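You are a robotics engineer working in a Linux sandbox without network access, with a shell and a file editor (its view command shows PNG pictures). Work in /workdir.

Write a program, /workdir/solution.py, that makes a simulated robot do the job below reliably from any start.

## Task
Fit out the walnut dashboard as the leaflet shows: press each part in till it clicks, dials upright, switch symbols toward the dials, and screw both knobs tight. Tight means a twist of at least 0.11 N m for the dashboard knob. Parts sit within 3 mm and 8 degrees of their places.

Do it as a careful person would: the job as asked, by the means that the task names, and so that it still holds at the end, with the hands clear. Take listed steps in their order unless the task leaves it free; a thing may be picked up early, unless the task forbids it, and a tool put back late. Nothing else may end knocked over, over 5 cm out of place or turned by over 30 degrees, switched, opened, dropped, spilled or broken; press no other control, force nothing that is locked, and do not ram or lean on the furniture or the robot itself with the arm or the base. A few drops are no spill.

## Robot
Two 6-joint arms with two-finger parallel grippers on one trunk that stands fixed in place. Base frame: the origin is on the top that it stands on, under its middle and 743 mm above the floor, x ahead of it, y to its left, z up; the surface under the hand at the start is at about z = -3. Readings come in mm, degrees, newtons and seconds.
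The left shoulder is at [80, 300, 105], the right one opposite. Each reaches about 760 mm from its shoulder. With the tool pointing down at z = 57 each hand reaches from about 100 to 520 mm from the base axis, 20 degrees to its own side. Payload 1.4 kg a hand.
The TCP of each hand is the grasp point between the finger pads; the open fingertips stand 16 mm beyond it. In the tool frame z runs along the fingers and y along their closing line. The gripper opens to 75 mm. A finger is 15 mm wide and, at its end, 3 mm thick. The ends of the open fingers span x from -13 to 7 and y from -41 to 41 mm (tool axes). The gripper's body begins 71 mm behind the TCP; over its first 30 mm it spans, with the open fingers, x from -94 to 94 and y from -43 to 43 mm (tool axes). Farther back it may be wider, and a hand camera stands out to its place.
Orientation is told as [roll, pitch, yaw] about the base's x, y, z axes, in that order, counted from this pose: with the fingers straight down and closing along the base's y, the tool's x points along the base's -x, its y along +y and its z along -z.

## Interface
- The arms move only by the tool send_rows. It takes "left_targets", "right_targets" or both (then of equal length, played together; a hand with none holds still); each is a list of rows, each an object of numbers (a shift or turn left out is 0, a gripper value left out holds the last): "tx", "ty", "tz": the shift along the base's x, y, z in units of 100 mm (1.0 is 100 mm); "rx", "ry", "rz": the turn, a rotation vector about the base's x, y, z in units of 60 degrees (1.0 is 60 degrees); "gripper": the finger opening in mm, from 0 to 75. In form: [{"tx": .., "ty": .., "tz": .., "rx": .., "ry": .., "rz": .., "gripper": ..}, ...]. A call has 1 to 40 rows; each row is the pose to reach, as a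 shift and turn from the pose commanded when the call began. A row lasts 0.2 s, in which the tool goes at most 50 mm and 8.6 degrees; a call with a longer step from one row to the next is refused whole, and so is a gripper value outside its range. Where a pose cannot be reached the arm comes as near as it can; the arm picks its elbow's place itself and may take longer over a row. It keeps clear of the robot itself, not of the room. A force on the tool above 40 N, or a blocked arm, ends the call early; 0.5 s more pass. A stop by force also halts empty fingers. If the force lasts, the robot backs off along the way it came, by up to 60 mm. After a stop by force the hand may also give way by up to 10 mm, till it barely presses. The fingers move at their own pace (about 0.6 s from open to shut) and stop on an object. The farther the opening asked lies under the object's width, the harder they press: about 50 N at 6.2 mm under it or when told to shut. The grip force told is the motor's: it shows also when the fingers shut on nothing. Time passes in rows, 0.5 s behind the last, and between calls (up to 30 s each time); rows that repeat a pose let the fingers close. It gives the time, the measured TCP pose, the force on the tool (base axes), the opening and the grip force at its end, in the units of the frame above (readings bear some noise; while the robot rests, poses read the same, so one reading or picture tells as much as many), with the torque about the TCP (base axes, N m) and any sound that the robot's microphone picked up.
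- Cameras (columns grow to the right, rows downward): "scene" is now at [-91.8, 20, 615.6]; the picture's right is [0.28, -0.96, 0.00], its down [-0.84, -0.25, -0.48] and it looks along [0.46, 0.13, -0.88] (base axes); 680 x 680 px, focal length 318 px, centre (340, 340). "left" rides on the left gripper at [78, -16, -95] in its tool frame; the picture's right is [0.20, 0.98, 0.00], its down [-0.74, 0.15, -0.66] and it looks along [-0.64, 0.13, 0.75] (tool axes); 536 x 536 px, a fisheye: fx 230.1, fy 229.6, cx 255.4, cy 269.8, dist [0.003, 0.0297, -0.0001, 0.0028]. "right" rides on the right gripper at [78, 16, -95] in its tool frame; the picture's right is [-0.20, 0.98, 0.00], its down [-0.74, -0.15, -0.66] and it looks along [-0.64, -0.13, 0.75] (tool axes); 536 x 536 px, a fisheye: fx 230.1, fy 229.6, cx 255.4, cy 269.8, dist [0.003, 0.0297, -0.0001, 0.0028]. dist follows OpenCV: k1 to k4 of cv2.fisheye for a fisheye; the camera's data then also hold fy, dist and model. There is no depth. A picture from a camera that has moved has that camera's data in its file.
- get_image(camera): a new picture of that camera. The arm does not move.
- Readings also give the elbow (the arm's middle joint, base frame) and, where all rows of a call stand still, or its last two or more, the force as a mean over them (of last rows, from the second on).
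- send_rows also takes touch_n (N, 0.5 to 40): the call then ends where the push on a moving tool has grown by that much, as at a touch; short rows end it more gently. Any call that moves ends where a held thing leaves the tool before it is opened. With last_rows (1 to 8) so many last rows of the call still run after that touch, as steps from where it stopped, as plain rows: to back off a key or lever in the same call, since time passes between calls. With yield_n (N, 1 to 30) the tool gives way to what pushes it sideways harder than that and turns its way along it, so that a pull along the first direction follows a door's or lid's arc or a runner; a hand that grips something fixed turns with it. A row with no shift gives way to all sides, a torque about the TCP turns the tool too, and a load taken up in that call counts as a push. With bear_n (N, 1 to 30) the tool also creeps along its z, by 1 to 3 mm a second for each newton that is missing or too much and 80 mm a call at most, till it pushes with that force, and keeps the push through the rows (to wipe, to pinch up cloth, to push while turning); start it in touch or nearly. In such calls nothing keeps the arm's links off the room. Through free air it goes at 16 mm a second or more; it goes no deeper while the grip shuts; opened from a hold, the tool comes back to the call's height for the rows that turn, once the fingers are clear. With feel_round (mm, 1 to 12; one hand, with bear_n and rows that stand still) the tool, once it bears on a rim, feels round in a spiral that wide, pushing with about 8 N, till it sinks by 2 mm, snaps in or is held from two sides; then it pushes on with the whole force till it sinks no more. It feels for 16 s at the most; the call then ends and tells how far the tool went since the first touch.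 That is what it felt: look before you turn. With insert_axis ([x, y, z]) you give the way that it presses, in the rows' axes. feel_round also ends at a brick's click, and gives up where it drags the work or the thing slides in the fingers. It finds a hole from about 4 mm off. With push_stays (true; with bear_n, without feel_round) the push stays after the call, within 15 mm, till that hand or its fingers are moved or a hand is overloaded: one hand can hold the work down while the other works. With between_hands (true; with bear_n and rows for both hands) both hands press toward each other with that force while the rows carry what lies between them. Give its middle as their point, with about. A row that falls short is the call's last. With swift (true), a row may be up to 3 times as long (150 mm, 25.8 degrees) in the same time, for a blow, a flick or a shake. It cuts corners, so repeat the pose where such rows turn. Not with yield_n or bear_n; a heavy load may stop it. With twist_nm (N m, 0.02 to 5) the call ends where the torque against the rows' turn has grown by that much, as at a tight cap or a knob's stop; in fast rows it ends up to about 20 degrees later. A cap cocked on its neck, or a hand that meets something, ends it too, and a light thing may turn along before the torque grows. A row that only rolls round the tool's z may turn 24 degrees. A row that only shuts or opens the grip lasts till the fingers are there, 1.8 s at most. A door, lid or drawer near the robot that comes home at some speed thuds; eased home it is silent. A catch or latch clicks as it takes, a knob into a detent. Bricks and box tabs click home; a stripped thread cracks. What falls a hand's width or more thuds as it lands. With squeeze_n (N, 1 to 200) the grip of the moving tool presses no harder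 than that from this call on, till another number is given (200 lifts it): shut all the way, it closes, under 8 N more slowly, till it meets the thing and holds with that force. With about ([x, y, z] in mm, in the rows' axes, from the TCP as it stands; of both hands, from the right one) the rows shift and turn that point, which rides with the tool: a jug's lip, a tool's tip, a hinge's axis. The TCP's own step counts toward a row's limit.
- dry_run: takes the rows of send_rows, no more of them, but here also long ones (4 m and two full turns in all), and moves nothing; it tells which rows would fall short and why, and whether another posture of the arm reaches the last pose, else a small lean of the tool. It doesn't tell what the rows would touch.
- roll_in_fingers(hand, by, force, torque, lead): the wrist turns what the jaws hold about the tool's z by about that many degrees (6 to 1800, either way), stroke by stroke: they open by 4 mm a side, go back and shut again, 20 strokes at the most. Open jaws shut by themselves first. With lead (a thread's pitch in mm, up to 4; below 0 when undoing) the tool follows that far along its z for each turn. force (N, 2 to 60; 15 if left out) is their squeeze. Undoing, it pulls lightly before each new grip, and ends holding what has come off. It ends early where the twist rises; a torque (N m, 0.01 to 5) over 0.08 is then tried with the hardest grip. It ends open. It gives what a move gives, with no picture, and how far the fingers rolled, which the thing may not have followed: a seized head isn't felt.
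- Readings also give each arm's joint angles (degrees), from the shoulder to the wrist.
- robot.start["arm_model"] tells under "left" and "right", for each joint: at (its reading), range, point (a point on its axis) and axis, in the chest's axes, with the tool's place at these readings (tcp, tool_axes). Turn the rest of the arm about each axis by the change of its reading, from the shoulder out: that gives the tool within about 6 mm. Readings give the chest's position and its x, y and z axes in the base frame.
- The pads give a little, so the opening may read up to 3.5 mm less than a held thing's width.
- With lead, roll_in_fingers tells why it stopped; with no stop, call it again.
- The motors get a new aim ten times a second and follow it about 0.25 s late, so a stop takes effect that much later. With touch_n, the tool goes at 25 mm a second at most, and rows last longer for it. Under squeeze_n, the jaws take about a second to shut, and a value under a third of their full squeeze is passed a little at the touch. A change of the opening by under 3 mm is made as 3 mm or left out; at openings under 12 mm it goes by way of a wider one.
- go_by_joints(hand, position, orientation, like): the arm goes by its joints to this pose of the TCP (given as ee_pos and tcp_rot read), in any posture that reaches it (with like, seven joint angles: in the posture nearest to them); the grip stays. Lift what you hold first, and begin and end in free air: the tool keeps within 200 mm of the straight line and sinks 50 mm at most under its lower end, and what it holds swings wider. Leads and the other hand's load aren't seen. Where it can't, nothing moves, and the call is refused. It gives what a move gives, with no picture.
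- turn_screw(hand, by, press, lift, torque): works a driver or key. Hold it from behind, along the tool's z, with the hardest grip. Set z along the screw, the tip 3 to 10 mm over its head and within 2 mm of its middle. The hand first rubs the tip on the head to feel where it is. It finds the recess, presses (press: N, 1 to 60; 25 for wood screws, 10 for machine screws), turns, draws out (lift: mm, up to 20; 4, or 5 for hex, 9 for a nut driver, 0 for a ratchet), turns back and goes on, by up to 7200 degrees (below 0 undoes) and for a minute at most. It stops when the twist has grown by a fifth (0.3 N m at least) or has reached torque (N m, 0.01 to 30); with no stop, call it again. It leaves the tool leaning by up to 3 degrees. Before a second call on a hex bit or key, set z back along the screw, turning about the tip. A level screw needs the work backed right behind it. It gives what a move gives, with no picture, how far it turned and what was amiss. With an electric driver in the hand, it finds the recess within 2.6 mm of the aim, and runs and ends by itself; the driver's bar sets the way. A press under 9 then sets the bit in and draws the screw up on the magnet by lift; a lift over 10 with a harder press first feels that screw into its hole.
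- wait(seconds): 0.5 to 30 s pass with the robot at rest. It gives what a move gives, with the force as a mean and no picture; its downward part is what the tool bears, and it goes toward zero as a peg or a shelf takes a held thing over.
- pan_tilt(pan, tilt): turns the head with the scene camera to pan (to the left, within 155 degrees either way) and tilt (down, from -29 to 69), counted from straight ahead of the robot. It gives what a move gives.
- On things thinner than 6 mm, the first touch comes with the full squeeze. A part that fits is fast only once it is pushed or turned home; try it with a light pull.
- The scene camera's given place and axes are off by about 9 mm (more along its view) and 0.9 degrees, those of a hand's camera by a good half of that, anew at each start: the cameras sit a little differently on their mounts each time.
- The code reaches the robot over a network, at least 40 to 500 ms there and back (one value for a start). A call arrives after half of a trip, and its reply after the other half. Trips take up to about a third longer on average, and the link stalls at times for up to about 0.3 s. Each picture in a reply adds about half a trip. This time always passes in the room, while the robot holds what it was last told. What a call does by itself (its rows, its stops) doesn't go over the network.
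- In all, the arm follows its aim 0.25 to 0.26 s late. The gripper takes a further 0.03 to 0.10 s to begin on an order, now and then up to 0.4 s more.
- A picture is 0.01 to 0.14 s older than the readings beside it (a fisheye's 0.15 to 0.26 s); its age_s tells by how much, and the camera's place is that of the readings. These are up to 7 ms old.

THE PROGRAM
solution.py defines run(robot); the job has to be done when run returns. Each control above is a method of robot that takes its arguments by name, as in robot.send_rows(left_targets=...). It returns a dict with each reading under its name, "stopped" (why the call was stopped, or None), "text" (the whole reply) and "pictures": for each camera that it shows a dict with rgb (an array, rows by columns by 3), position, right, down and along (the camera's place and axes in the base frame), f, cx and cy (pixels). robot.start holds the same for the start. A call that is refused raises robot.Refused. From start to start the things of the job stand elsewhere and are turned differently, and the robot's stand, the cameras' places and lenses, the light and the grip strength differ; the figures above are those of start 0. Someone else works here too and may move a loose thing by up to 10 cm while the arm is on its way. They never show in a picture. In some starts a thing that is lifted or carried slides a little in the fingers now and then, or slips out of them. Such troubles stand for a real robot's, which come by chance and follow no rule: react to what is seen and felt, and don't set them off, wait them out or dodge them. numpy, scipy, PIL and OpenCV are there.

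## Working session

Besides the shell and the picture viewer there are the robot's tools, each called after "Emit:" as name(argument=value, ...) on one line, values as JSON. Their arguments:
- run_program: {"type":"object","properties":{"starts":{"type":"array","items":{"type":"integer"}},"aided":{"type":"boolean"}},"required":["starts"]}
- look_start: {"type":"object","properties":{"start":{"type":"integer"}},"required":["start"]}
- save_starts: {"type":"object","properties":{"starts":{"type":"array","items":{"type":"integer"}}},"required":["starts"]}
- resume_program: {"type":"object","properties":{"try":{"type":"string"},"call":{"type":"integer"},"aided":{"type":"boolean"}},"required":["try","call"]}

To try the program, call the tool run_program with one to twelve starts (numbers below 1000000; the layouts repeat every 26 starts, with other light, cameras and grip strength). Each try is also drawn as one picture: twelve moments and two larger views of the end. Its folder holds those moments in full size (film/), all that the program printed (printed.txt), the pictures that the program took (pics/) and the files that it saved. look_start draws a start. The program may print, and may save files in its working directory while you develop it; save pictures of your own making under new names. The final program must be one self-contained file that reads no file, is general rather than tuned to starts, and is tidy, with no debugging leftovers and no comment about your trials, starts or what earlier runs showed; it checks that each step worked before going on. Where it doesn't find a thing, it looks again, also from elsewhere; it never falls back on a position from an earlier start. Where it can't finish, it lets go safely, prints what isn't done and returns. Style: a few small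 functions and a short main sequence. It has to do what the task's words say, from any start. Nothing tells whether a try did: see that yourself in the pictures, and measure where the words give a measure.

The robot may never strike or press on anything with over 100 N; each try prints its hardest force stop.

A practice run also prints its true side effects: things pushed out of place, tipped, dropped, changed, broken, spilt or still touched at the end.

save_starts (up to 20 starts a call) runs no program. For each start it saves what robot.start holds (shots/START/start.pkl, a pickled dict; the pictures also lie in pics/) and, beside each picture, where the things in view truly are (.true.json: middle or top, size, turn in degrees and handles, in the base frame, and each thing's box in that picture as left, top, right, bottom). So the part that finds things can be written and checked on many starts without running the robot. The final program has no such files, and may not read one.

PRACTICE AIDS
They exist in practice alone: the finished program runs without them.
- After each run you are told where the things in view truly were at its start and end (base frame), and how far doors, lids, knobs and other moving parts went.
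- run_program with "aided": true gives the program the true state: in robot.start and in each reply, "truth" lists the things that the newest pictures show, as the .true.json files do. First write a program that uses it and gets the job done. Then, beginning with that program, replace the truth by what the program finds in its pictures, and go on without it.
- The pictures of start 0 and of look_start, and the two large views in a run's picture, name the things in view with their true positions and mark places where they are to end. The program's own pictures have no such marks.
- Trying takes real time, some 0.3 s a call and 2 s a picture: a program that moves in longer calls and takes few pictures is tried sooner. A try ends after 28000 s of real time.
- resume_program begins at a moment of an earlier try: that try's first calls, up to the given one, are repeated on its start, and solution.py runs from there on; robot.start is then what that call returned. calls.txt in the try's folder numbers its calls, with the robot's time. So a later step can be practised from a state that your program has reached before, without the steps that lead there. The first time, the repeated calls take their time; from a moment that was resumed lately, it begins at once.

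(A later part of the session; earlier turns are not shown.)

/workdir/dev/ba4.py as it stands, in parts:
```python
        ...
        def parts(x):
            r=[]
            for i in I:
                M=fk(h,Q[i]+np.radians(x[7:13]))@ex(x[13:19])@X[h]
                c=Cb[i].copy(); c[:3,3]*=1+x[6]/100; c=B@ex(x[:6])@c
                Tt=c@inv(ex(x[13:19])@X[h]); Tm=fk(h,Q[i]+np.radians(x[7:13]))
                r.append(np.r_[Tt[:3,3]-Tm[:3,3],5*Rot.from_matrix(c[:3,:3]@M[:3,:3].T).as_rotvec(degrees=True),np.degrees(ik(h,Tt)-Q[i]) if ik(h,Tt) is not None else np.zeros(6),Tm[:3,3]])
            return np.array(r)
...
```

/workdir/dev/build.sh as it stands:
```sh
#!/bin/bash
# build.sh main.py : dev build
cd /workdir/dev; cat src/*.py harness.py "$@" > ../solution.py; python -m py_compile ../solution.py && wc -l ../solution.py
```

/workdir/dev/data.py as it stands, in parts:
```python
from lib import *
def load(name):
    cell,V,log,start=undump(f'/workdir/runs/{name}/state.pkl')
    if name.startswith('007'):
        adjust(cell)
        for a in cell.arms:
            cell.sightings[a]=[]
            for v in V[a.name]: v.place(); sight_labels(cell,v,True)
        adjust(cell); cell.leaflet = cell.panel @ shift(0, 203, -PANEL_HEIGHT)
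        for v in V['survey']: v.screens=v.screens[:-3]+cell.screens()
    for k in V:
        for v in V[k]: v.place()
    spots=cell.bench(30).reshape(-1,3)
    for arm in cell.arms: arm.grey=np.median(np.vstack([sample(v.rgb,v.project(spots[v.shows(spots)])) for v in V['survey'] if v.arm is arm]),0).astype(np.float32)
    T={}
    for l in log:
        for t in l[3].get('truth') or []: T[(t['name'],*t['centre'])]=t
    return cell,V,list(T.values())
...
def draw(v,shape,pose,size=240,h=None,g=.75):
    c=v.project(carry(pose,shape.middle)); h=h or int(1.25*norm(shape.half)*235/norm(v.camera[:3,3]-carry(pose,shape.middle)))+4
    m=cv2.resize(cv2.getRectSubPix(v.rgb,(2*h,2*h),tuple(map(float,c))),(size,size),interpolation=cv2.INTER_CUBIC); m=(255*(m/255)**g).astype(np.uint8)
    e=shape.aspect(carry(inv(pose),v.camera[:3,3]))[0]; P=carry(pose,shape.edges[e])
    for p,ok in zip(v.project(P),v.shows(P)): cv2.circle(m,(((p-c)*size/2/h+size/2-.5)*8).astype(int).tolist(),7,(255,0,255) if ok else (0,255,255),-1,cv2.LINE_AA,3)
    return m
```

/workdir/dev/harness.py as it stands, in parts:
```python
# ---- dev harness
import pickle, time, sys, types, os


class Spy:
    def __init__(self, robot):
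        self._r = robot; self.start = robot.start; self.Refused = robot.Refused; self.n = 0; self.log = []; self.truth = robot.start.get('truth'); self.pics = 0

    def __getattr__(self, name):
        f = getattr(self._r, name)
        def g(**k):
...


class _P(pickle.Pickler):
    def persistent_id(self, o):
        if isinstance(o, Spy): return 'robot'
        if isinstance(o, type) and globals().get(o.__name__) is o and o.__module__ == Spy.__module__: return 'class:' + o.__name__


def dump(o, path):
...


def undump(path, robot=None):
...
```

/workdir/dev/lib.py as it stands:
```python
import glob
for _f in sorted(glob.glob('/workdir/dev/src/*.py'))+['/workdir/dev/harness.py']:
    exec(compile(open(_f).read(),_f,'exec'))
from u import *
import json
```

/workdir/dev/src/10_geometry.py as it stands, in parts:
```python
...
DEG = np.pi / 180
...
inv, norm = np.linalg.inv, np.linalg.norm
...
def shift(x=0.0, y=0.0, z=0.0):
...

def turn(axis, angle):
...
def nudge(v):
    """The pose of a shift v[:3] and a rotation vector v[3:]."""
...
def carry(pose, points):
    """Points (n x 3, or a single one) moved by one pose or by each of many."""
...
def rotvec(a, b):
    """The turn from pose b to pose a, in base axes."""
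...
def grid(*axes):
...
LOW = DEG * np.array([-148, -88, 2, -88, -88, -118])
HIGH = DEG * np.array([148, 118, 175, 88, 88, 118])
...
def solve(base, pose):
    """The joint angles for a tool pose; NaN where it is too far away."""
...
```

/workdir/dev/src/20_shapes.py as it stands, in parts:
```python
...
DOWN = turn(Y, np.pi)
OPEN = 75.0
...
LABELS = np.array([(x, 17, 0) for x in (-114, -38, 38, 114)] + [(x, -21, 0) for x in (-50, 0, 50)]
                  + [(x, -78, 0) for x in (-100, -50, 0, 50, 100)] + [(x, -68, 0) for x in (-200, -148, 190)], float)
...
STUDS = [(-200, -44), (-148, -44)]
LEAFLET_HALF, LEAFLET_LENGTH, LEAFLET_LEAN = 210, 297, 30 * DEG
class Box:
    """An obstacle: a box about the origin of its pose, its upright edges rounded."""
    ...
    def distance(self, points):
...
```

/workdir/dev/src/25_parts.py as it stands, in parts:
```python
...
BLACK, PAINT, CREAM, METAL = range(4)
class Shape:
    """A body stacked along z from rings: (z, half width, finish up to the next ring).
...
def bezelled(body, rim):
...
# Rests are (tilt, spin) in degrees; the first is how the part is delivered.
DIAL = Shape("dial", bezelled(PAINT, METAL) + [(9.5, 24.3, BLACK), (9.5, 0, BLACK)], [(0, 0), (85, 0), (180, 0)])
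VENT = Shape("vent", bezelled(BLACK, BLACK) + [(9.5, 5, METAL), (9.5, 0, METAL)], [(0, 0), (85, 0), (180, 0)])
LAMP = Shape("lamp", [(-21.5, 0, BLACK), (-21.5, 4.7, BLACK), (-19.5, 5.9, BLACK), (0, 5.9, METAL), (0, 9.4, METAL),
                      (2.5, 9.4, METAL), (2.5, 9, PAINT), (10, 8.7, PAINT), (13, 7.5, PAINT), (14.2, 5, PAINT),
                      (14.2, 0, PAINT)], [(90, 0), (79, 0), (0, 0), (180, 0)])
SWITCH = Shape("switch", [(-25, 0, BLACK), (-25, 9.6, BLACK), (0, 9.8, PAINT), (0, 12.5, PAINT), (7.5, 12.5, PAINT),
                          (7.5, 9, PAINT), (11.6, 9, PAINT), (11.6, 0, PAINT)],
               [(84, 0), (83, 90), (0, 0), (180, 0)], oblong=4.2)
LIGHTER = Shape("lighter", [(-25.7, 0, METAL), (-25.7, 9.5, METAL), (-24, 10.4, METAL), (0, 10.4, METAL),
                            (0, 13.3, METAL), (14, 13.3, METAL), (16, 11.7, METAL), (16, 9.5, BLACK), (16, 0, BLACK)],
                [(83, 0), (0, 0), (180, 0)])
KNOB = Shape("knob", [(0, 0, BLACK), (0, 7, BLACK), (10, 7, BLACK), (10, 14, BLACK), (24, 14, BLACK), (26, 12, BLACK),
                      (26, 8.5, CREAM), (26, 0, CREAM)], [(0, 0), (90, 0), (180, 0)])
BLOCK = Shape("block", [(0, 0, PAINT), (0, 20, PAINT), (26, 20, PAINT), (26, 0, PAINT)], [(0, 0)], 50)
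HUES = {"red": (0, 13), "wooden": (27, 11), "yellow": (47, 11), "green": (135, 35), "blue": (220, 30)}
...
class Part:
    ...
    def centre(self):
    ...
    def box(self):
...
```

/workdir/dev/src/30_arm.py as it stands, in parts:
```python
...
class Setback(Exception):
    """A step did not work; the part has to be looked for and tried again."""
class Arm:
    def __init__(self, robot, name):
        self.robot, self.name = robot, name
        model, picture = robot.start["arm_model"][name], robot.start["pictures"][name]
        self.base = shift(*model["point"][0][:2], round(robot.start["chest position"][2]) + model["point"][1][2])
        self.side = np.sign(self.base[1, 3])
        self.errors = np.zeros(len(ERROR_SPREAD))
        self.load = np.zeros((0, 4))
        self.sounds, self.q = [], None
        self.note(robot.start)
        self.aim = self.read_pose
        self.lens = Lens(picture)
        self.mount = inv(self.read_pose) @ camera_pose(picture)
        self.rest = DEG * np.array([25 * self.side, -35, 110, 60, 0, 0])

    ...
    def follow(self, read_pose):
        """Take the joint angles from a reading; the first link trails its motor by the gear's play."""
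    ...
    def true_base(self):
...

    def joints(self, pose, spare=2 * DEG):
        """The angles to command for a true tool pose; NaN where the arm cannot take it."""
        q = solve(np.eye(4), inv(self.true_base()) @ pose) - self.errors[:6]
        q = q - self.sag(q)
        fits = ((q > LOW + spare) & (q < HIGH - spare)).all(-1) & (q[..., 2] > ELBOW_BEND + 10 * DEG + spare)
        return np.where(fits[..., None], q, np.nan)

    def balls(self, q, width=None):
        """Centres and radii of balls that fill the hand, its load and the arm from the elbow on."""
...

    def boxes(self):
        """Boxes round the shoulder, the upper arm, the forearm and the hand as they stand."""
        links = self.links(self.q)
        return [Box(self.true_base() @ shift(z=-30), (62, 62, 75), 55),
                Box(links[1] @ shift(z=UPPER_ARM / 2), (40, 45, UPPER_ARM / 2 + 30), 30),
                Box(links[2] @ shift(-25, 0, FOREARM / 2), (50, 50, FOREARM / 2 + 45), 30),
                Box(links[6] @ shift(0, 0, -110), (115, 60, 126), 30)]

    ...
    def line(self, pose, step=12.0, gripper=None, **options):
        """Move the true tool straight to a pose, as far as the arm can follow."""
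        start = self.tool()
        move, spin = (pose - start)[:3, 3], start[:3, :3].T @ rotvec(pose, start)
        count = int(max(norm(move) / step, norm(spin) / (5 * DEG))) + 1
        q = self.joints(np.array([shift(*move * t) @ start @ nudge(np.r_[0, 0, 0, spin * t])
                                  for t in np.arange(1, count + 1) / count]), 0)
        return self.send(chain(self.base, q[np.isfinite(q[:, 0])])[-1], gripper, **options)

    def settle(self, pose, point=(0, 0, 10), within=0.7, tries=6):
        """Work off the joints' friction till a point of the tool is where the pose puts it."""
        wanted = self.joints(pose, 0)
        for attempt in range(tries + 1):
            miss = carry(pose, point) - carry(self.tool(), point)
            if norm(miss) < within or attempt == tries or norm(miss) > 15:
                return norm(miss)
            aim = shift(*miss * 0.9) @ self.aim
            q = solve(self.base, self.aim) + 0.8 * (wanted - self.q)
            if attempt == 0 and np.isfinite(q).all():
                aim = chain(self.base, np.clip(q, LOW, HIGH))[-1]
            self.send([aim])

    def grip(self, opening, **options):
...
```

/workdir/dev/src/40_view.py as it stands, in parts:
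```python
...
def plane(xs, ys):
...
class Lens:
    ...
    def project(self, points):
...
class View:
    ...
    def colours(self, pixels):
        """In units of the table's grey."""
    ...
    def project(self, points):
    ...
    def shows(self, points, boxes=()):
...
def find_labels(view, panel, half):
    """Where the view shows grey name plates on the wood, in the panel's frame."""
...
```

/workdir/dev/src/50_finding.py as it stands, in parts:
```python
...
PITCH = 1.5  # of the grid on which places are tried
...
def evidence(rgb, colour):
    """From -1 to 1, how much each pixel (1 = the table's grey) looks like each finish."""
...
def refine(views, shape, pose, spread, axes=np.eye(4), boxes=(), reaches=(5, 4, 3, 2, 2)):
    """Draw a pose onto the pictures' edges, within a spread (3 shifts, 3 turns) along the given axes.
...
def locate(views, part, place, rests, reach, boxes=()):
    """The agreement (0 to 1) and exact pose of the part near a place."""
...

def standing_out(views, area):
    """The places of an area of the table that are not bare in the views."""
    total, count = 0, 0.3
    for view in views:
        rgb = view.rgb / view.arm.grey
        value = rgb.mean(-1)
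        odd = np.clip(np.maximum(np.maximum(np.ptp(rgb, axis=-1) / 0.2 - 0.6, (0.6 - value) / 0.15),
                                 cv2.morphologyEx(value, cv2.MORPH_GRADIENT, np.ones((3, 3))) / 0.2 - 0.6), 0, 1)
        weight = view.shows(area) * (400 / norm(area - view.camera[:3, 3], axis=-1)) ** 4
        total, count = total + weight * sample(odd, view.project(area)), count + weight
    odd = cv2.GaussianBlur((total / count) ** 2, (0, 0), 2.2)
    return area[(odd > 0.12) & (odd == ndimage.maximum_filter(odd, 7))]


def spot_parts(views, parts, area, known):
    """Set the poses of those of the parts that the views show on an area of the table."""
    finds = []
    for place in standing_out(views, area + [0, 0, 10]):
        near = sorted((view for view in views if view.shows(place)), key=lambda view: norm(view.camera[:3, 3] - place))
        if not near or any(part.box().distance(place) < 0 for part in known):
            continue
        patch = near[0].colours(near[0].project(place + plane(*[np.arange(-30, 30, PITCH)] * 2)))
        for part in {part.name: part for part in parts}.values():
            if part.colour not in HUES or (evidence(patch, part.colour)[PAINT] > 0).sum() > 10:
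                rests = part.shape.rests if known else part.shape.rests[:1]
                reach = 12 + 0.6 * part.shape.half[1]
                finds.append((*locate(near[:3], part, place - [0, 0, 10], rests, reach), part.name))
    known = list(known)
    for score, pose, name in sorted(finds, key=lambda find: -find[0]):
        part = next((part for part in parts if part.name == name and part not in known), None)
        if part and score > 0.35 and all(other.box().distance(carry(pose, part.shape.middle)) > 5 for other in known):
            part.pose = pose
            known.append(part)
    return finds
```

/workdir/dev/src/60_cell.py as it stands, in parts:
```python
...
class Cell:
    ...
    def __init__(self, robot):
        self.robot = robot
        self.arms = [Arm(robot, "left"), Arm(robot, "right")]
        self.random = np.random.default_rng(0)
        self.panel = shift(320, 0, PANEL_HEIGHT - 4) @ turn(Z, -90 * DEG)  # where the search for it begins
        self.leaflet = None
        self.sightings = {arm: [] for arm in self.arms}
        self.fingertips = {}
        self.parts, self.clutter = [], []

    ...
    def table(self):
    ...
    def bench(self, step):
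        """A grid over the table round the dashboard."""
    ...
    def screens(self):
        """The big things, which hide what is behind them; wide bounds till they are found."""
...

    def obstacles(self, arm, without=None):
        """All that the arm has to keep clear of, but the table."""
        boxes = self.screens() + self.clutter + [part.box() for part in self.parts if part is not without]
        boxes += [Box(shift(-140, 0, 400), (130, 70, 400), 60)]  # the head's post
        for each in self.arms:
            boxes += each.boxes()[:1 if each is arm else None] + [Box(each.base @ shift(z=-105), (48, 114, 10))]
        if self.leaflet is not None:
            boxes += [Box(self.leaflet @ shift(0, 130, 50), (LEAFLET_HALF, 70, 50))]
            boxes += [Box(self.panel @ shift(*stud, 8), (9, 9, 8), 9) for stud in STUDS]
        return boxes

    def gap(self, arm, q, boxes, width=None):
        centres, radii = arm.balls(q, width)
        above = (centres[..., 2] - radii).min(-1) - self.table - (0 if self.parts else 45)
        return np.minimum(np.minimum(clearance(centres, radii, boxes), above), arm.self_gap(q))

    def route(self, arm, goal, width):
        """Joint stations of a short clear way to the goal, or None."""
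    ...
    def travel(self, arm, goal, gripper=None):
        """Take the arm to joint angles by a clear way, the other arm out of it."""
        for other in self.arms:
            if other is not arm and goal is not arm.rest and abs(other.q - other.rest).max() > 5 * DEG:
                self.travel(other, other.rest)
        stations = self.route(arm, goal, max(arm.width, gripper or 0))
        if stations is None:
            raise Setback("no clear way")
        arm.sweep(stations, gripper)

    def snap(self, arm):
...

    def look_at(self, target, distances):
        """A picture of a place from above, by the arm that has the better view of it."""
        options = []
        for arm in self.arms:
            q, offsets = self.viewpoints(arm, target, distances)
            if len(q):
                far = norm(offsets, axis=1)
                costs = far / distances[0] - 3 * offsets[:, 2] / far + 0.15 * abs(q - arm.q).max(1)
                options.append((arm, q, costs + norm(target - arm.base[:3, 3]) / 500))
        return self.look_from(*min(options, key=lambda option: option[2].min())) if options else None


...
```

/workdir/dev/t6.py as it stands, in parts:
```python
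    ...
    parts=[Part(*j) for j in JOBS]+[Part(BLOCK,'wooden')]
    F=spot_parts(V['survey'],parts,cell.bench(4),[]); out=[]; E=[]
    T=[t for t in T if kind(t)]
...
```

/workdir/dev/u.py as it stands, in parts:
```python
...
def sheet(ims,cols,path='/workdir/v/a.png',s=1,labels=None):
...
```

View /workdir/v/a.png

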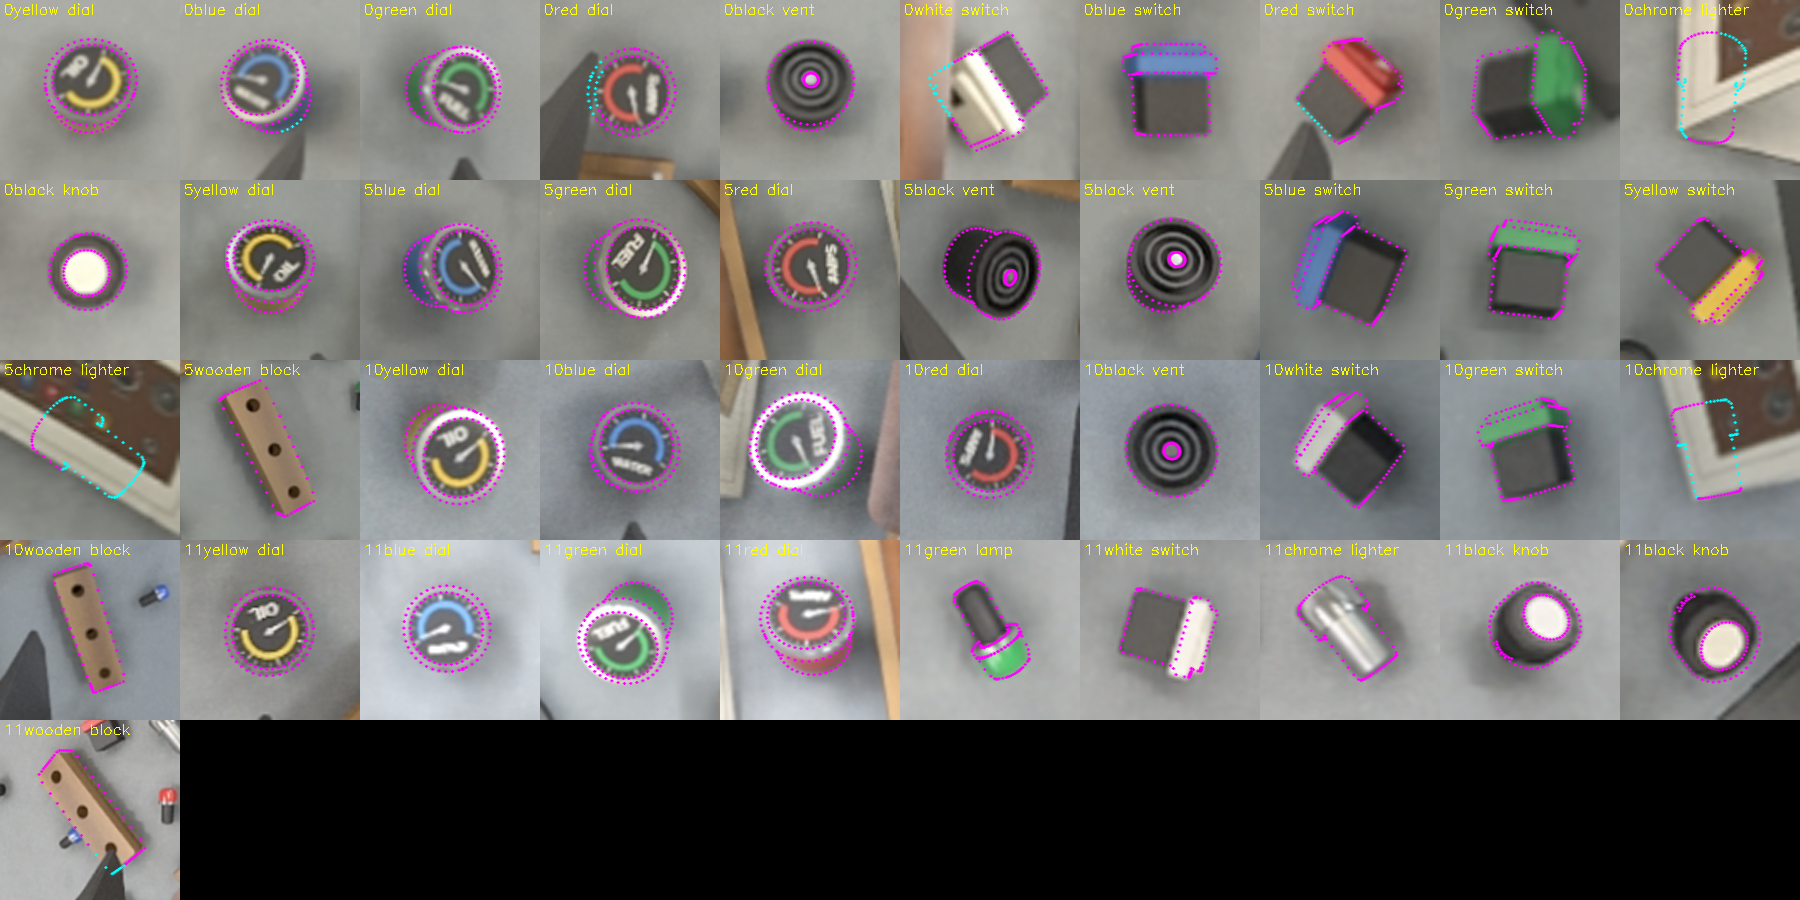

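```bash
cd /workdir/dev && python - <<'EOF'
p='src/25_parts.py'; s=open(p).read()
s=s.replace('''DIAL = Shape("dial", bezelled(PAINT, METAL) + [(9.5, 24.3, BLACK), (9.5, 0, BLACK)], [(0, 0), (85, 0), (180, 0)])''',
'''DIAL = Shape("dial", bezelled(PAINT, METAL) + [(9.5, 24.3, BLACK), (9.5, 19, PAINT), (9.5, 14.5, BLACK), (9.5, 0, BLACK)],
             [(0, 0), (85, 0), (180, 0)])''')
open(p,'w').write(s)
p='src/50_finding.py'; s=open(p).read()
s=s.replace("def standing_out(views, area):","def standing_out(views, area, boxes):").replace("weight = view.shows(area) * (400","weight = view.shows(area, boxes) * (400")
a=s.index('def spot_parts')
s=s[:a]+'''def spot_parts(cell, views, area, rests):
    """Set the poses of the missing parts that the views show on an area of the table."""
    missing = [part for part in cell.parts if part.pose is None]
    known, fixed = [part.box() for part in cell.placed()], cell.fixtures()
    finds = []
    for place in standing_out(views, area + [0, 0, 10], known):
        near = sorted((view for view in views if view.shows(place)), key=lambda view: norm(view.camera[:3, 3] - place))
        if not near or any(box.distance(place) < 4 for box in known + fixed):
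            continue
        patch = near[0].colours(near[0].project(place + plane(*[np.arange(-30, 30, PITCH)] * 2)))
        for part in {part.name: part for part in missing}.values():
            if part.colour not in HUES or (evidence(patch, part.colour)[PAINT] > 0).sum() > 10:
                reach = 12 + 0.6 * part.shape.half[1]
                finds.append((*locate(near[:3], part, place - [0, 0, 10], part.shape.rests[rests], reach), part.name))
    for score, pose, name in sorted(finds, key=lambda find: -find[0]):
        part = next((part for part in missing if part.name == name and part.pose is None), None)
        boxes = [other.box() for other in cell.placed()] + fixed
        if part and score > 0.35 and all(box.distance(carry(pose, part.shape.middle)) > 5 for box in boxes):
            part.pose = pose
    return finds


def facing(views, part):
    """A standing dial's or switch's pose with its y toward the top of its face, and how clearly that shows."""
    shape = part.shape
    if shape is DIAL:
        angles = np.arange(0, 360, 2) * DEG
        ring = carry(part.pose @ turn(Z, angles), [(0, radius, shape.top) for radius in (15.7, 16.7, 17.7)])
        view = max(views, key=lambda view: view.shows(ring).mean() - norm(view.camera[:3, 3] - part.centre()) / 1e4)
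        chroma = np.ptp(view.colours(view.project(ring)), axis=-1).mean(1)
        arc = np.clip(3 * chroma / np.percentile(chroma, 60) - 1, 0, 1) @ np.exp(1j * angles) / len(angles)
        return part.pose @ turn(Z, np.angle(arc)), 4 * abs(arc) * view.shows(ring).all()
    face = carry(part.pose, plane(np.arange(-6, 6.1, 0.5), np.arange(-11, 11.1, 0.5)) + [0, 0, shape.top])
    lean = 0
    for view in views:
        rgb = view.colours(view.project(face))
        mark = norm(rgb - np.median(rgb, (0, 1)), axis=-1) / norm(np.median(rgb, (0, 1)))
        lean += view.shows(face).all() * (mark[-18:].mean() - mark[:18].mean())
    return part.pose @ turn(Z, np.pi * (lean < 0)), 10 * abs(lean)


'''
open(p,'w').write(s)
p='src/60_cell.py'; s=open(p).read()
a=s.index('    def obstacles('); b=s.index('    def gap(')
s=s[:a]+'''    def fixtures(self):
        """What stands on the table for good: the dashboard, the leaflet, the shoulders and the head's post."""
        boxes = self.screens() + [arm.boxes()[0] for arm in self.arms]
        boxes += [Box(shift(z=self.table + 20), (60, 60, 20), 60), Box(turn(Y, -12 * DEG) @ shift(z=300), (40, 40, 300), 30)]
        if self.leaflet is not None:
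            boxes += [Box(self.leaflet @ shift(0, 92, 6), (LEAFLET_HALF + 4, 100, 6)),
                      Box(self.leaflet @ shift(0, 130, 50), (LEAFLET_HALF, 65, 50))]
            boxes += [Box(self.panel @ shift(*stud, 8), (9, 9, 8), 9) for stud in STUDS]
        return boxes

    def placed(self):
        return [part for part in self.parts if part.pose is not None]

    def obstacles(self, arm, without=None):
        """All that the arm has to keep clear of, but the table."""
        boxes = self.fixtures() + [part.box() for part in self.placed() if part is not without and part is not arm.held]
        boxes += [Box(shift(*each.true_base()[:2, 3], self.table), (45, 112, 3)) for each in self.arms]
        return boxes + [box for other in self.arms if other is not arm for box in other.boxes(other.rest)[1:]]

'''+s[b:]
s=s.replace("self.parts, self.clutter = [], []","self.parts = []")
open(p,'w').write(s)
p='src/30_arm.py'; s=open(p).read()
s=s.replace('''    def boxes(self):
        """Boxes round the shoulder, the upper arm, the forearm and the hand as they stand."""
        links = self.links(self.q)''','''    def boxes(self, q=None):
        """Boxes round the shoulder, the upper arm, the forearm and the hand."""
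        links = self.links(self.q if q is None else q)''')
s=s.replace("        self.load = np.zeros((0, 4))\n","        self.held, self.load = None, np.zeros((0, 4))\n")
s=s.replace('''        """Move the true tool straight to a pose, as far as the arm can follow."""
        start = self.tool()
''','''        """Aim the true tool straight to a pose, as far as the arm can follow."""
        start = self.aimed()
''')
s=s.replace('''    def joints(self''','''    def aimed(self):
        return self.links(solve(self.base, self.aim))[-1]

    def joints(self''')
s=s.replace('''    def settle(self''','''    def glide(self, x=0.0, y=0.0, z=0.0, **options):
        return self.line(shift(x, y, z) @ self.aimed(), **options)

    def settle(self''')
open(p,'w').write(s)
p='data.py'; s=open(p).read()
s=s.replace("    if name.startswith('007'):\n","    for a in cell.arms: a.held=None\n    if name.startswith('007'):\n").replace("def load(name):","def load(name,robot=None):").replace("state.pkl')","state.pkl',robot)")
open(p,'w').write(s)
p='t6.py'; s=open(p).read()
s=s.replace("F=spot_parts(V['survey'],parts,cell.bench(4),[]);","cell.parts=parts; F=spot_parts(cell,V['survey'],cell.bench(4),slice(1)); F+=spot_parts(cell,V['survey'],cell.bench(4),slice(None)) if len(cell.placed())<18 else []; dump((cell,V),f'S_{n}.pkl');").replace("E[-1]>3","E[-1]>10")
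open(p,'w').write(s)
EOF
cat > src/70_planning.py <<'EOF'
# ---------------------------------------------------------------- choosing grasps

PINCH = np.array([2.0, 0.0, 11.5])  # where on the pads a part is held
GRIP_HEIGHT = {DIAL: 4.5, VENT: 4.5, LAMP: 5.5, SWITCH: 3.5, LIGHTER: 7.0, KNOB: 16.0}
STANDOFF, PLAY = 35.0, 16.0  # how far off the hand stops first; how much wider than the part it opens
HOVER = 5.0  # a part's height over its hole or stud before it goes in
STUD_HEIGHT = 16.0


class Grasps:
    """The ways to hold a shape: tool poses in its frame, widths, and whether it can be fitted from them."""

    def __init__(self, shape):
        spin, pitch = DEG * grid(range(0, 360, 90 if shape.oblong else 15), range(-180, 180, 4)).T
        pinch = DOWN @ shift(*-PINCH * [shape is not KNOB, 1, 1])
        by_head = shift(z=GRIP_HEIGHT[shape]) @ turn(Z, spin) @ turn(Y, pitch) @ pinch
        by_stem = shift(z=shape.bottom + 6 - GRIP_HEIGHT[shape]) @ by_head
        by_ends = shift(*shape.middle) @ turn(Z, pitch) @ turn(X, spin) @ pinch
        low, endwise = abs(pitch) > 120 * DEG, abs(np.sin(spin)) > 0.999
        longer = 2 * (shape.oblong or 0) * abs(np.cos(spin))
        self.poses = np.concatenate([by_head[~low], by_stem[low], by_ends[endwise]])
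        self.widths = np.r_[2 * shape.half[0] + longer[~low], 2 * shape.r[2] + longer[low], [2 * shape.half[2]] * endwise.sum()]
        self.fitting = np.zeros(len(self.poses), bool)
        self.fitting[:(~low).sum()] = abs(pitch[~low]) < FIT_LEAN[shape] * DEG


FIT_LEAN = {DIAL: 41, VENT: 41, LAMP: 70, SWITCH: 70, LIGHTER: 70, KNOB: 1}


def backed_off(tools):
    """Where the hand stands before it closes in on a part, and after it has let go."""
    way = np.array([0, 0, 0.5]) - 0.5 * tools[..., :3, 2]
    return shift(*np.moveaxis(STANDOFF * way, -1, 0)) @ tools


def seats(cell, part):
    """The poses in which the part is home."""
    yaws = np.zeros(1) if part.shape in (DIAL, SWITCH) else np.arange(0, 360, 15) * DEG
    return cell.panel @ shift(*part.place) @ turn(Z, yaws)


def grasp_costs(cell, arm, part, poses, grasps, usable=True):
    """How awkward it is for the arm to hold the part at each pose in each way; infinite where it can't."""
    tools = poses[:, None] @ grasps.poses
    costs = np.full(tools.shape[:2], np.inf)
    i, j = np.nonzero(usable & (tools[..., 2, 2] < -0.3) & (abs(tools[..., 2, 1]) < 0.3))
    q, q_off = arm.joints(tools[i, j]), arm.joints(backed_off(tools[i, j]))
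    boxes = cell.obstacles(arm, part)
    for width in np.unique(grasps.widths.round()):
        k = np.flatnonzero(np.isfinite(q[:, 0] + q_off[:, 0]) & (grasps.widths[j].round() == width))
        gap = cell.gap(arm, q[k], boxes, min(width + PLAY, OPEN), strict=True)
        k, gap = k[gap > 0], gap[gap > 0]
        gap = np.minimum(gap, cell.gap(arm, q_off[k], boxes, min(width + PLAY, OPEN), strict=True))
        limit = np.minimum(q[k] - LOW, HIGH - q[k]).min(1) / DEG
        tool = tools[i[k], j[k]]
        costs[i[k], j[k]] = np.where(gap > 0, 1 + tool[:, 2, 2] + 3 * abs(tool[:, 2, 1]) + np.exp(-gap / 3) + 2 / limit
                                     + 0.1 * abs(q[k, 5]) + 0.1 * abs(q[k, 2] - 100 * DEG), np.inf)
    return costs


def free_spots(cell, part, count):
    """Random resting poses of the part on bare table."""
    spots = cell.bench(15)[5:-5, 5:-5].reshape(-1, 3)
    room = np.min([box.distance(spots) for box in cell.obstacles(cell.arms[0], part)], 0)
    reach = np.min([norm((spots - arm.base[:3, 3])[:, :2], axis=1) for arm in cell.arms], 0)
    spots = spots[(room > part.shape.half[1] + 14) & (reach > 170) & (reach < 500)]
    shared = np.max([norm((spots - arm.base[:3, 3])[:, :2], axis=1) for arm in cell.arms], 0) < 560
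    spots = cell.random.choice(spots, count, p=(1 + 5 * shared) / (1 + 5 * shared).sum())
    rests = [rest for rest in part.shape.rests if rest[2, 2] > -0.5 and (rest[2, 2] > 0.9 or part.pose[2, 2] < 0.9)]
    return shift(*spots.T) @ turn(Z, cell.random.uniform(-np.pi, np.pi, count)) @ cell.random.choice(rests, count)


def plan(cell, part):
    """The part's next move, straight home or by way of the table: arm, grasp, width, goal, whether that is home."""
    grasps, homes = Grasps(part.shape), seats(cell, part)
    entry = STUD_HEIGHT if part.shape is KNOB else -part.shape.bottom
    usable = grasps.fitting & (np.arange(len(homes))[:, None] >= 0)
    take = np.array([grasp_costs(cell, arm, part, part.pose[None], grasps)[0] for arm in cell.arms])
    fit = np.array([grasp_costs(cell, arm, part, shift(z=entry - 12) @ homes, grasps, usable) for arm in cell.arms])
    goals, onward = homes, fit
    if (take + fit.min(1)).min() > 4:
        spots = free_spots(cell, part, 150)
        put = np.array([grasp_costs(cell, arm, part, spots, grasps) for arm in cell.arms])
        goals = np.concatenate([homes, spots])
        for _ in range(3):
            remaining = (put + onward.min(1, keepdims=True)).min((0, 2))
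            onward = np.concatenate([fit, put + 1.5 + remaining[:, None]], 1)
    total = take[:, None] + onward
    arm, goal, grasp = np.unravel_index(total.argmin(), total.shape)
    if not np.isfinite(total.min()):
        raise Setback("no way to take it" if not np.isfinite(take.min()) else "no way to fit it")
    plan.cost = total.min()
    return cell.arms[arm], grasps.poses[grasp], grasps.widths[grasp], goals[goal], goal < len(homes)


EOF
python - <<'EOF'
p='src/60_cell.py'; s=open(p).read()
s=s.replace('''    def gap(self, arm, q, boxes, width=None):
        centres, radii = arm.balls(q, width)
''','''    def gap(self, arm, q, boxes, width=None, strict=False):
        """The arm's least distance from anything. strict: less a margin, which is smallest at the fingertips."""
        centres, radii = arm.balls(q, width)
        radii = radii + strict * np.clip(radii / 3, 1.5, 4)
''')
open(p,'w').write(s)
EOF
(python t6.py 007_start0 007_start5 & python t6.py 007_start10 007_start11; wait)
cat > t7.py <<'EOF'
from data import *
SH={s.name:s for s in (DIAL,VENT,LAMP,SWITCH,LIGHTER,KNOB,BLOCK)}
for n in sys.argv[1:]:
    cell,V=undump(f'S_{n}.pkl')
    for p in cell.parts: p.shape=SH[p.shape.name]
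    for p in cell.parts[:17]:
        t0=time.time(); out=[]
        for k in range(5):
            try: arm,G,w,goal,home=plan(cell,p)
            except Setback as e: out.append(str(e)); break
            f=lambda T:int(np.degrees(np.arctan2(-T[2,0],-T[2,2])))
            out.append(f'{arm.name[0]} w{w:.0f} {f(p.pose@G)}>{f(goal@G)} c{plan.cost:.1f}'); p.pose=goal
            if home: break
        print(n[4:],p.name,f'{time.time()-t0:.1f}s',' | '.join(out))
EOF
python t7.py 007_start0 007_start5 007_start10 007_start11
```

```text
007_start0 118 36s [-12.44  -1.65   2.27] 2.5 green dial 0.52/0.09/0.40 e4; white switch 0.59/0.56/0.44 e1; blue switch 0.53/0.31/0.43 e4; red switch 0.52/0.24/0.46 e2; green switch 0.63/0.23/0.56 e1; chrome lighter 0.47/0.44/0.17 e3; black knob 0.62/0.51/0.37 e2
007_start5 134 40s [ 4.8   2.18 -0.21] 3.0 yellow dial 0.47/0.09/0.37 e7; green switch 0.65/0.24/0.56 e2; chrome lighter 0.58/0.46/0.21 e6
007_start10 131 37s [-0.32 -1.4   1.2 ] 1.6 yellow dial 0.53/0.11/0.42 e1; blue dial 0.50/0.12/0.36 e2; green dial 0.44/0.13/0.49 e2; red dial 0.48/0.11/0.34 e1; white switch 0.64/0.58/0.42 e3; chrome lighter 0.52/0.49/0.22 e2; wooden block 0.67/0.60/0.00 e0
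007_start11 153 46s [ 1.66 -1.58  0.14] 1.2 yellow dial 0.50/0.08/0.33 e2; blue dial 0.49/0.14/0.35 e1; red dial 0.49/0.10/0.41 e2; green lamp 0.56/0.44/0.29 e1; blue lamp 0.55/0.43/0.14 e1; white switch 0.59/0.52/0.28 e1; chrome lighter 0.59/0.48/0.22 e0; black knob 0.70/0.66/0.43 e2; black knob 0.66/0.66/0.48 e578; wooden block 0.74/0.70/0.14 e0
start0 yellow dial 0.1s l w58 12>12 c0.3
start0 blue dial 0.1s l w58 8>8 c0.2
start0 green dial 0.1s l w58 20>20 c0.4
start0 red dial 0.1s l w58 12>12 c0.3
start0 black vent 0.4s l w58 8>8 c0.2
start0 black vent 0.3s l w58 16>16 c0.3
start0 green lamp 0.6s r w19 -21>68 c1.7
start0 red lamp 3.9s r w12 34>34 c3.5 | r w19 -29>60 c1.1
start0 blue lamp 3.9s r w19 18>7 c2.9 | r w19 39>-39 c1.0
start0 white switch 0.8s l w33 4>4 c3.4 | l w33 44>-39 c1.4
start0 blue switch 0.8s l w37 2>2 c4.3 | l w33 44>-39 c1.5
start0 red switch 0.8s l w33 12>12 c3.3 | l w33 48>-35 c1.3
start0 green switch 0.8s l w37 38>38 c5.5 | l w33 -40>44 c1.9
start0 yellow switch 0.8s l w33 48>-35 c2.7 | l w25 8>8 c0.3
start0 chrome lighter 0.8s l w27 31>-52 c0.9
start0 black knob 5.7s r w28 0>0 c1.9 | l w28 0>0 c0.2
start0 black knob 0.1s l w28 0>0 c0.5
start5 yellow dial 0.1s r w58 20>20 c0.5
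start5 blue dial 0.1s l w58 16>16 c0.4
start5 green dial 0.1s l w58 24>24 c0.5
start5 red dial 0.1s r w58 20>20 c0.7
start5 black vent 0.3s l w58 12>12 c0.4
start5 black vent 5.5s l w58 0>0 c1.9 | r w58 12>12 c0.2
start5 green lamp 3.6s r w19 -14>-25 c3.5 | r w19 -34>44 c1.0
start5 red lamp 3.5s r w19 10>21 c3.1 | l w19 -34>44 c1.2
start5 blue lamp 3.2s r w19 10>21 c3.2 | r w19 -18>60 c1.0
start5 white switch 0.8s r w37 -17>-17 c4.6 | l w33 -35>48 c1.5
start5 blue switch 0.8s r w33 -7>-7 c4.2 | l w33 -40>44 c2.1
start5 red switch 0.8s r w33 12>12 c4.1 | l w33 -40>44 c2.3
start5 green switch 1.6s r w37 10>10 c6.3 | r w33 40>-43 c3.4 | r w33 0>0 c0.6
start5 yellow switch 1.7s r w33 -11>-11 c5.0 | r w33 44>-39 c3.3 | r w25 4>4 c0.3
start5 chrome lighter 0.6s r w27 35>-47 c1.1
start5 black knob 6.5s r w28 12>12 c2.0 | l w28 0>0 c0.2
start5 black knob 5.8s r w28 4>4 c2.1 | l w28 0>0 c0.3
start10 yellow dial 0.1s l w58 8>8 c0.3
start10 blue dial 0.1s l w58 16>16 c0.4
start10 green dial 0.1s l w58 16>16 c0.3
start10 red dial 0.1s l w58 20>20 c0.3
start10 black vent 0.3s l w58 12>12 c0.2
start10 black vent 0.3s l w58 16>16 c0.3
start10 green lamp 0.7s r w19 -21>68 c1.2
start10 red lamp 4.2s r w19 2>13 c2.9 | r w19 -10>68 c1.0
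start10 blue lamp 4.1s r w19 22>33 c3.2 | r w19 -22>56 c0.9
start10 white switch 0.1s l w33 44>-39 c1.8
start10 blue switch 0.8s l w33 0>0 c3.3 | l w33 44>-39 c1.3
start10 red switch 0.8s r w33 40>-43 c3.1 | l w25 8>8 c0.5
start10 green switch 0.8s l w33 44>-39 c3.0 | l w33 4>4 c0.5
start10 yellow switch 0.8s r w33 -3>-3 c4.1 | l w33 -40>44 c1.6
start10 chrome lighter 0.7s r w27 -26>56 c0.9
start10 black knob 0.1s l w28 0>0 c0.3
start10 black knob 0.1s l w28 0>0 c0.5
start11 yellow dial 0.1s r w58 12>12 c0.3
start11 blue dial 0.1s r w58 28>28 c0.7
start11 green dial 0.1s r w58 12>12 c0.3
start11 red dial 0.1s r w58 16>16 c0.4
start11 black vent 0.3s l w58 24>24 c0.4
start11 black vent 6.1s l w58 12>12 c1.9 | r w58 12>12 c0.2
start11 green lamp 0.6s r w19 -21>68 c2.0
start11 red lamp 0.6s r w19 -21>68 c1.3
start11 blue lamp 0.6s r w19 38>-39 c2.8
start11 white switch 0.8s r w33 16>16 c2.8 | l w33 -35>48 c0.9
start11 blue switch 0.8s r w33 20>20 c3.7 | l w33 -40>44 c1.4
start11 red switch 0.9s r w33 12>12 c3.6 | l w33 -40>44 c1.6
start11 green switch 0.8s r w33 -11>-11 c3.8 | l w33 -40>44 c1.5
start11 yellow switch 1.5s r w33 4>4 c4.9 | l w33 44>-39 c3.0 | r w33 8>8 c0.5
start11 chrome lighter 0.5s r w27 -18>64 c2.0
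start11 black knob 4.9s r w28 36>36 c2.6 | l w28 0>0 c0.5
start11 black knob 5.4s no way to take it
```

```bash
cd /workdir/dev && cat > src/80_skills.py <<'EOF'
# ---------------------------------------------------------------- taking and putting down

SQUEEZE = 35.0
IN_HAND = np.array([2, 0.3, 2, 0.01, 0.06, 0.01])  # the spread of a held part's pose, in the tool's axes


def inspect(cell, part):
    """Look at the part from close by and set its exact pose."""
    views, others = [], [other.box() for other in cell.placed() if other is not part]
    place = np.r_[part.centre()[:2], cell.table]
    for _ in range(3):
        view = cell.look_at(part.centre(), (130, 220), views)
        if view is None:
            continue
        views.append(view)
        score, pose = locate(views, part, place, part.shape.rests, 15, others)
        trace("inspect", part, score, pose, views=views)
        if score > 0.45:
            part.pose, clear = pose, 1
            if part.shape in (DIAL, SWITCH) and pose[2, 2] > 0.9:
                part.pose, clear = facing(views, part)
                trace("facing", part, clear, part.pose)
            if clear > 0.5:
                return
    part.pose = None
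    raise Setback("it is not where it was seen")


def check_hold(cell, arm):
    """Look at the held part and set its pose in the hand."""
    part, view = arm.held, cell.snap(arm)
    pose, share = refine([view], part.shape, view.tool @ arm.hold, IN_HAND, view.tool)
    trace("hold", part, share, pose, views=[view], change=inv(view.tool) @ pose @ inv(arm.hold))
    arm.hold = inv(view.tool) @ pose
    return view


def pick(cell, arm, part, grasp, width):
    shape = part.shape
    cell.travel(arm, arm.joints(backed_off(part.pose @ grasp)), min(width + PLAY, OPEN))
    arm.settle(backed_off(part.pose @ grasp), within=2)
    view = cell.snap(arm)
    pose, share = refine([view], shape, part.pose, RESTING * [1, 1, 0, 0, 0, part.pose[2, 2] < 0.9], reaches=(8, 6, 4, 3, 2, 2))
    trace("before", part, share, pose, views=[view], change=pose @ inv(part.pose))
    if share < 0.4:
        raise Setback("it has moved")
    part.pose = pose
    arm.line(pose @ grasp)
    miss = arm.settle(pose @ grasp, PINCH)
    arm.grip(0, squeeze_n=SQUEEZE)
    trace("grip", part, miss, arm.width, width)
    if abs(arm.width + 1 - width) > 3:
        arm.grip(min(width + PLAY, OPEN))
        arm.line(backed_off(pose @ grasp))
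        raise Setback("the fingers missed it")
    slid = carry(inv(arm.tool()) @ pose @ grasp, PINCH) - PINCH
    arm.held, arm.hold = part, shift(slid[0], 0, slid[2]) @ inv(grasp)
    arm.glide(z=25)
    check_hold(cell, arm)
    radius = norm(shape.half[:2]) if shape.oblong else shape.half[0] + 2
    ends = [(0, 0, shape.bottom + radius / 2), (0, 0, shape.top - radius / 2)]
    arm.load = np.c_[carry(arm.hold, ends), [radius] * 2]


def let_go(arm):
    arm.held.pose = arm.tool() @ arm.hold
    arm.held, arm.load = None, np.zeros((0, 4))
    arm.grip(arm.width + PLAY)
    arm.line(backed_off(arm.aimed()))


def put_down(cell, arm, goal):
    cell.travel(arm, arm.joints(shift(z=25) @ goal @ inv(arm.hold), 0))
    check_hold(cell, arm)
    tool = goal @ inv(arm.hold)
    arm.line(shift(z=6) @ tool)
    arm.settle(shift(z=4) @ tool, PINCH, 1.5)
    arm.glide(z=-6, step=3)
    trace("put", arm.held, (arm.tool() - tool)[:3, 3], arm.force)
    let_go(arm)


def panel_in_view(cell, view):
    """The panel's pose as the name plates in one view tell it."""
    points = find_labels(view, cell.panel, (260, 120))
    gaps = norm(points[:, None] - LABELS, axis=-1)
    plates, pixels = LABELS[gaps.argmin(1)][gaps.min(1) < 5], view.project(carry(cell.panel, points[gaps.min(1) < 5]))
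    spread = np.array([1, 1, 1, 0.2 * DEG, 0.2 * DEG, 0.2 * DEG])
    frame = shift(*view.tool[:3, 3])

    def pose(values):
        return frame @ nudge(values * spread) @ inv(frame) @ cell.panel

    fit = optimize.least_squares(lambda v: np.r_[np.ravel(view.project(carry(pose(v), plates)) - pixels) / 0.5, v],
                                 np.zeros(6), loss="soft_l1")
    trace("panel", len(plates), fit.x)
    return pose(fit.x)


EOF
python - <<'EOF'
p='src/60_cell.py'; s=open(p).read()
s=s.replace('''    def look_at(self, target, distances):
        """A picture of a place from above, by the arm that has the better view of it."""''','''    def look_at(self, target, distances, earlier):
        """A picture of a place from above, unlike the earlier views, by the arm that gets the better one."""''')
s=s.replace('''                options.append((arm, q, costs +''','''                costs += sum(2 * np.exp(-norm(target + offsets - view.camera[:3, 3], axis=1) / 70) for view in earlier)
                options.append((arm, q, costs +''')
s=s.replace('''        stations = self.route(arm, goal, max(arm.width, gripper or 0))
        if stations is None:''','''        stations = np.isfinite(goal).all() and self.route(arm, goal, max(arm.width, gripper or 0))
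        if not stations:''')
open(p,'w').write(s)
p='harness.py'; s=open(p).read()
s=s.replace("        if isinstance(o, Spy): return 'robot'\n","        if isinstance(o, Spy): return 'robot'\n        if isinstance(o, Shape): return 'class:' + o.name.upper()\n")
s+='''
TRACE = []; SPY = []


def trace(tag, *a, views=None, change=None):
    out = []; part = None
    for x in a:
        if isinstance(x, Part): part = x; out.append(x.name)
        elif np.shape(x) == (4, 4):
            c = carry(x, part.shape.middle); pose = x
            out.append(f'{c.round(1)} tilt {np.degrees(np.arccos(np.clip(x[2, 2], -1, 1))):.0f}')
        elif isinstance(x, (float, np.floating)): out.append(f'{x:.2f}')
        else: out.append(str(x))
    if change is not None:
        p = PINCH if tag == 'hold' else c
        out.append(f'moved {(carry(change, p) - p).round(1)} {(rotvec(change, np.eye(4)) / DEG).round(1)}')
    n = SPY[0].n if SPY else 0
    if views: TRACE.append((n, tag, part.shape, part.colour, pose, list(views)))
    with open('trace.txt', 'a') as f: print(n, tag, *out, file=f)
'''
s=s.replace("self.pics = 0\n","self.pics = 0; SPY[:] = [self]\n")
open(p,'w').write(s)
EOF
cat > m3.py <<'EOF'
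def run(robot):
    robot = Spy(robot)
    cell, V = undump('/workdir/dev/S_007_start5.pkl', robot)
    for p in cell.parts: p.shape = globals()[p.shape.name.upper()]
    cell.robot = robot
    for a in cell.arms: a.robot = robot
    P = {p.name: p for p in cell.parts}
    FIT_LEAN[SWITCH] = 25
    def st(tag, arm, seat):
        M = inv(seat) @ arm.tool() @ arm.hold; A = inv(seat) @ arm.aimed() @ arm.hold; b = [0, 0, part.shape.bottom]
        extra = [l for l in arm.reply['text'].splitlines() if not l.startswith(('left', 'right', 'chest', 'head', 't:'))]
        trace(tag, carry(M, b), 'aim', carry(A, b), 'F', arm.force, 'w', arm.width, *extra)
    def truth(part):
        cell.snap(arm); c = carry(W, part.centre() if arm.held is None else carry(arm.tool() @ arm.hold, part.shape.middle))
        t = min(robot.truth, key=lambda t: norm(t['centre'] - c)); trace('truth', t['name'], carry(inv(W @ cell.panel), t['centre']), t['yaw'], t['tilt'], t['foot_top_z'])
    W = shift(320.9, -60.5, 70) @ turn(Z, -93.62 * DEG) @ inv(cell.panel)
    try:
      for name in ('blue dial', 'green dial', 'green lamp', 'white switch', 'chrome lighter'):
        part = P[name]
        try:
            for k in range(5):
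                inspect(cell, part)
                arm, grasp, width, goal, home = plan(cell, part)
                f = lambda T: int(np.degrees(np.arctan2(-T[2, 0], -T[2, 2])))
                trace('plan', arm.name, f(part.pose @ grasp), f(goal @ grasp), home)
                pick(cell, arm, part, grasp, width)
                if home: break
                put_down(cell, arm, goal); truth(part)
            lift = shift(z=HOVER - part.shape.bottom); tip = lambda: carry(arm.hold, [0, 0, part.shape.bottom])
            cell.travel(arm, arm.joints(shift(z=10) @ lift @ goal @ inv(arm.hold), 0))
            arm.settle(shift(z=3) @ lift @ goal @ inv(arm.hold), tip(), 2)
            view = check_hold(cell, arm)
            seat = panel_in_view(cell, view) @ inv(cell.panel) @ goal
            trace('settle', arm.settle(lift @ seat @ inv(arm.hold), tip(), 0.5)); st('over', arm, seat); truth(part)
            for k in range(30):
                arm.glide(z=-5, step=3); st('down', arm, seat)
                if (arm.tool() - arm.aimed())[2, 3] > 14: break
            truth(part)
            arm.line(shift(z=-2) @ arm.tool()); st('relax', arm, seat)
            let_go(arm); truth(part)
            T = shift(*carry(seat, [0, 0, part.shape.top + 8])) @ turn(Z, np.arctan2(*(seat - arm.base)[1::-1, 3])) @ turn(Y, -15 * DEG) @ DOWN @ shift(-3, 0, -16)
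            cell.travel(arm, arm.joints(shift(z=30) @ T), 0); arm.line(shift(z=12) @ T); arm.settle(shift(z=12) @ T, within=1.5)
            for k in range(14):
                arm.glide(z=-7, step=4)
                extra = [l for l in arm.reply['text'].splitlines() if not l.startswith(('left', 'right', 'chest', 'head', 't:'))]
                trace('press', carry(inv(seat) @ arm.tool(), [3, 0, 16]), (arm.tool() - arm.aimed())[2, 3], arm.force, *extra)
                if extra or arm.force[2] > 28: break
            arm.line(shift(z=30) @ T); truth(part); part.pose = seat
            trace('end', part, seat, views=[cell.snap(arm)])
        except Setback as e:
            trace('setback', e)
            if arm.held: raise
    finally:
        dump((cell, TRACE, robot.log), 'state.pkl')
EOF
cat > show.py <<'EOF'
from data import *
cell,TR,log=undump(f'../runs/{sys.argv[1]}/state.pkl')[:3]
lo,hi=map(int,sys.argv[2:4]) if len(sys.argv)>3 else (0,1e9)
tags=sys.argv[4].split(',') if len(sys.argv)>4 else None
S=[t for t in TR if lo<=t[0]<=hi and (not tags or t[1] in tags or t[2].name in tags)]
sheet([draw(t[5][-1],t[2],t[4],200 if len(S)>18 else 300) for t in S],9 if len(S)>18 else 6,labels=[f'{t[0]} {t[1]}' for t in S])
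EOF
./build.sh m3.py
```

```text
1286 ../solution.py
```

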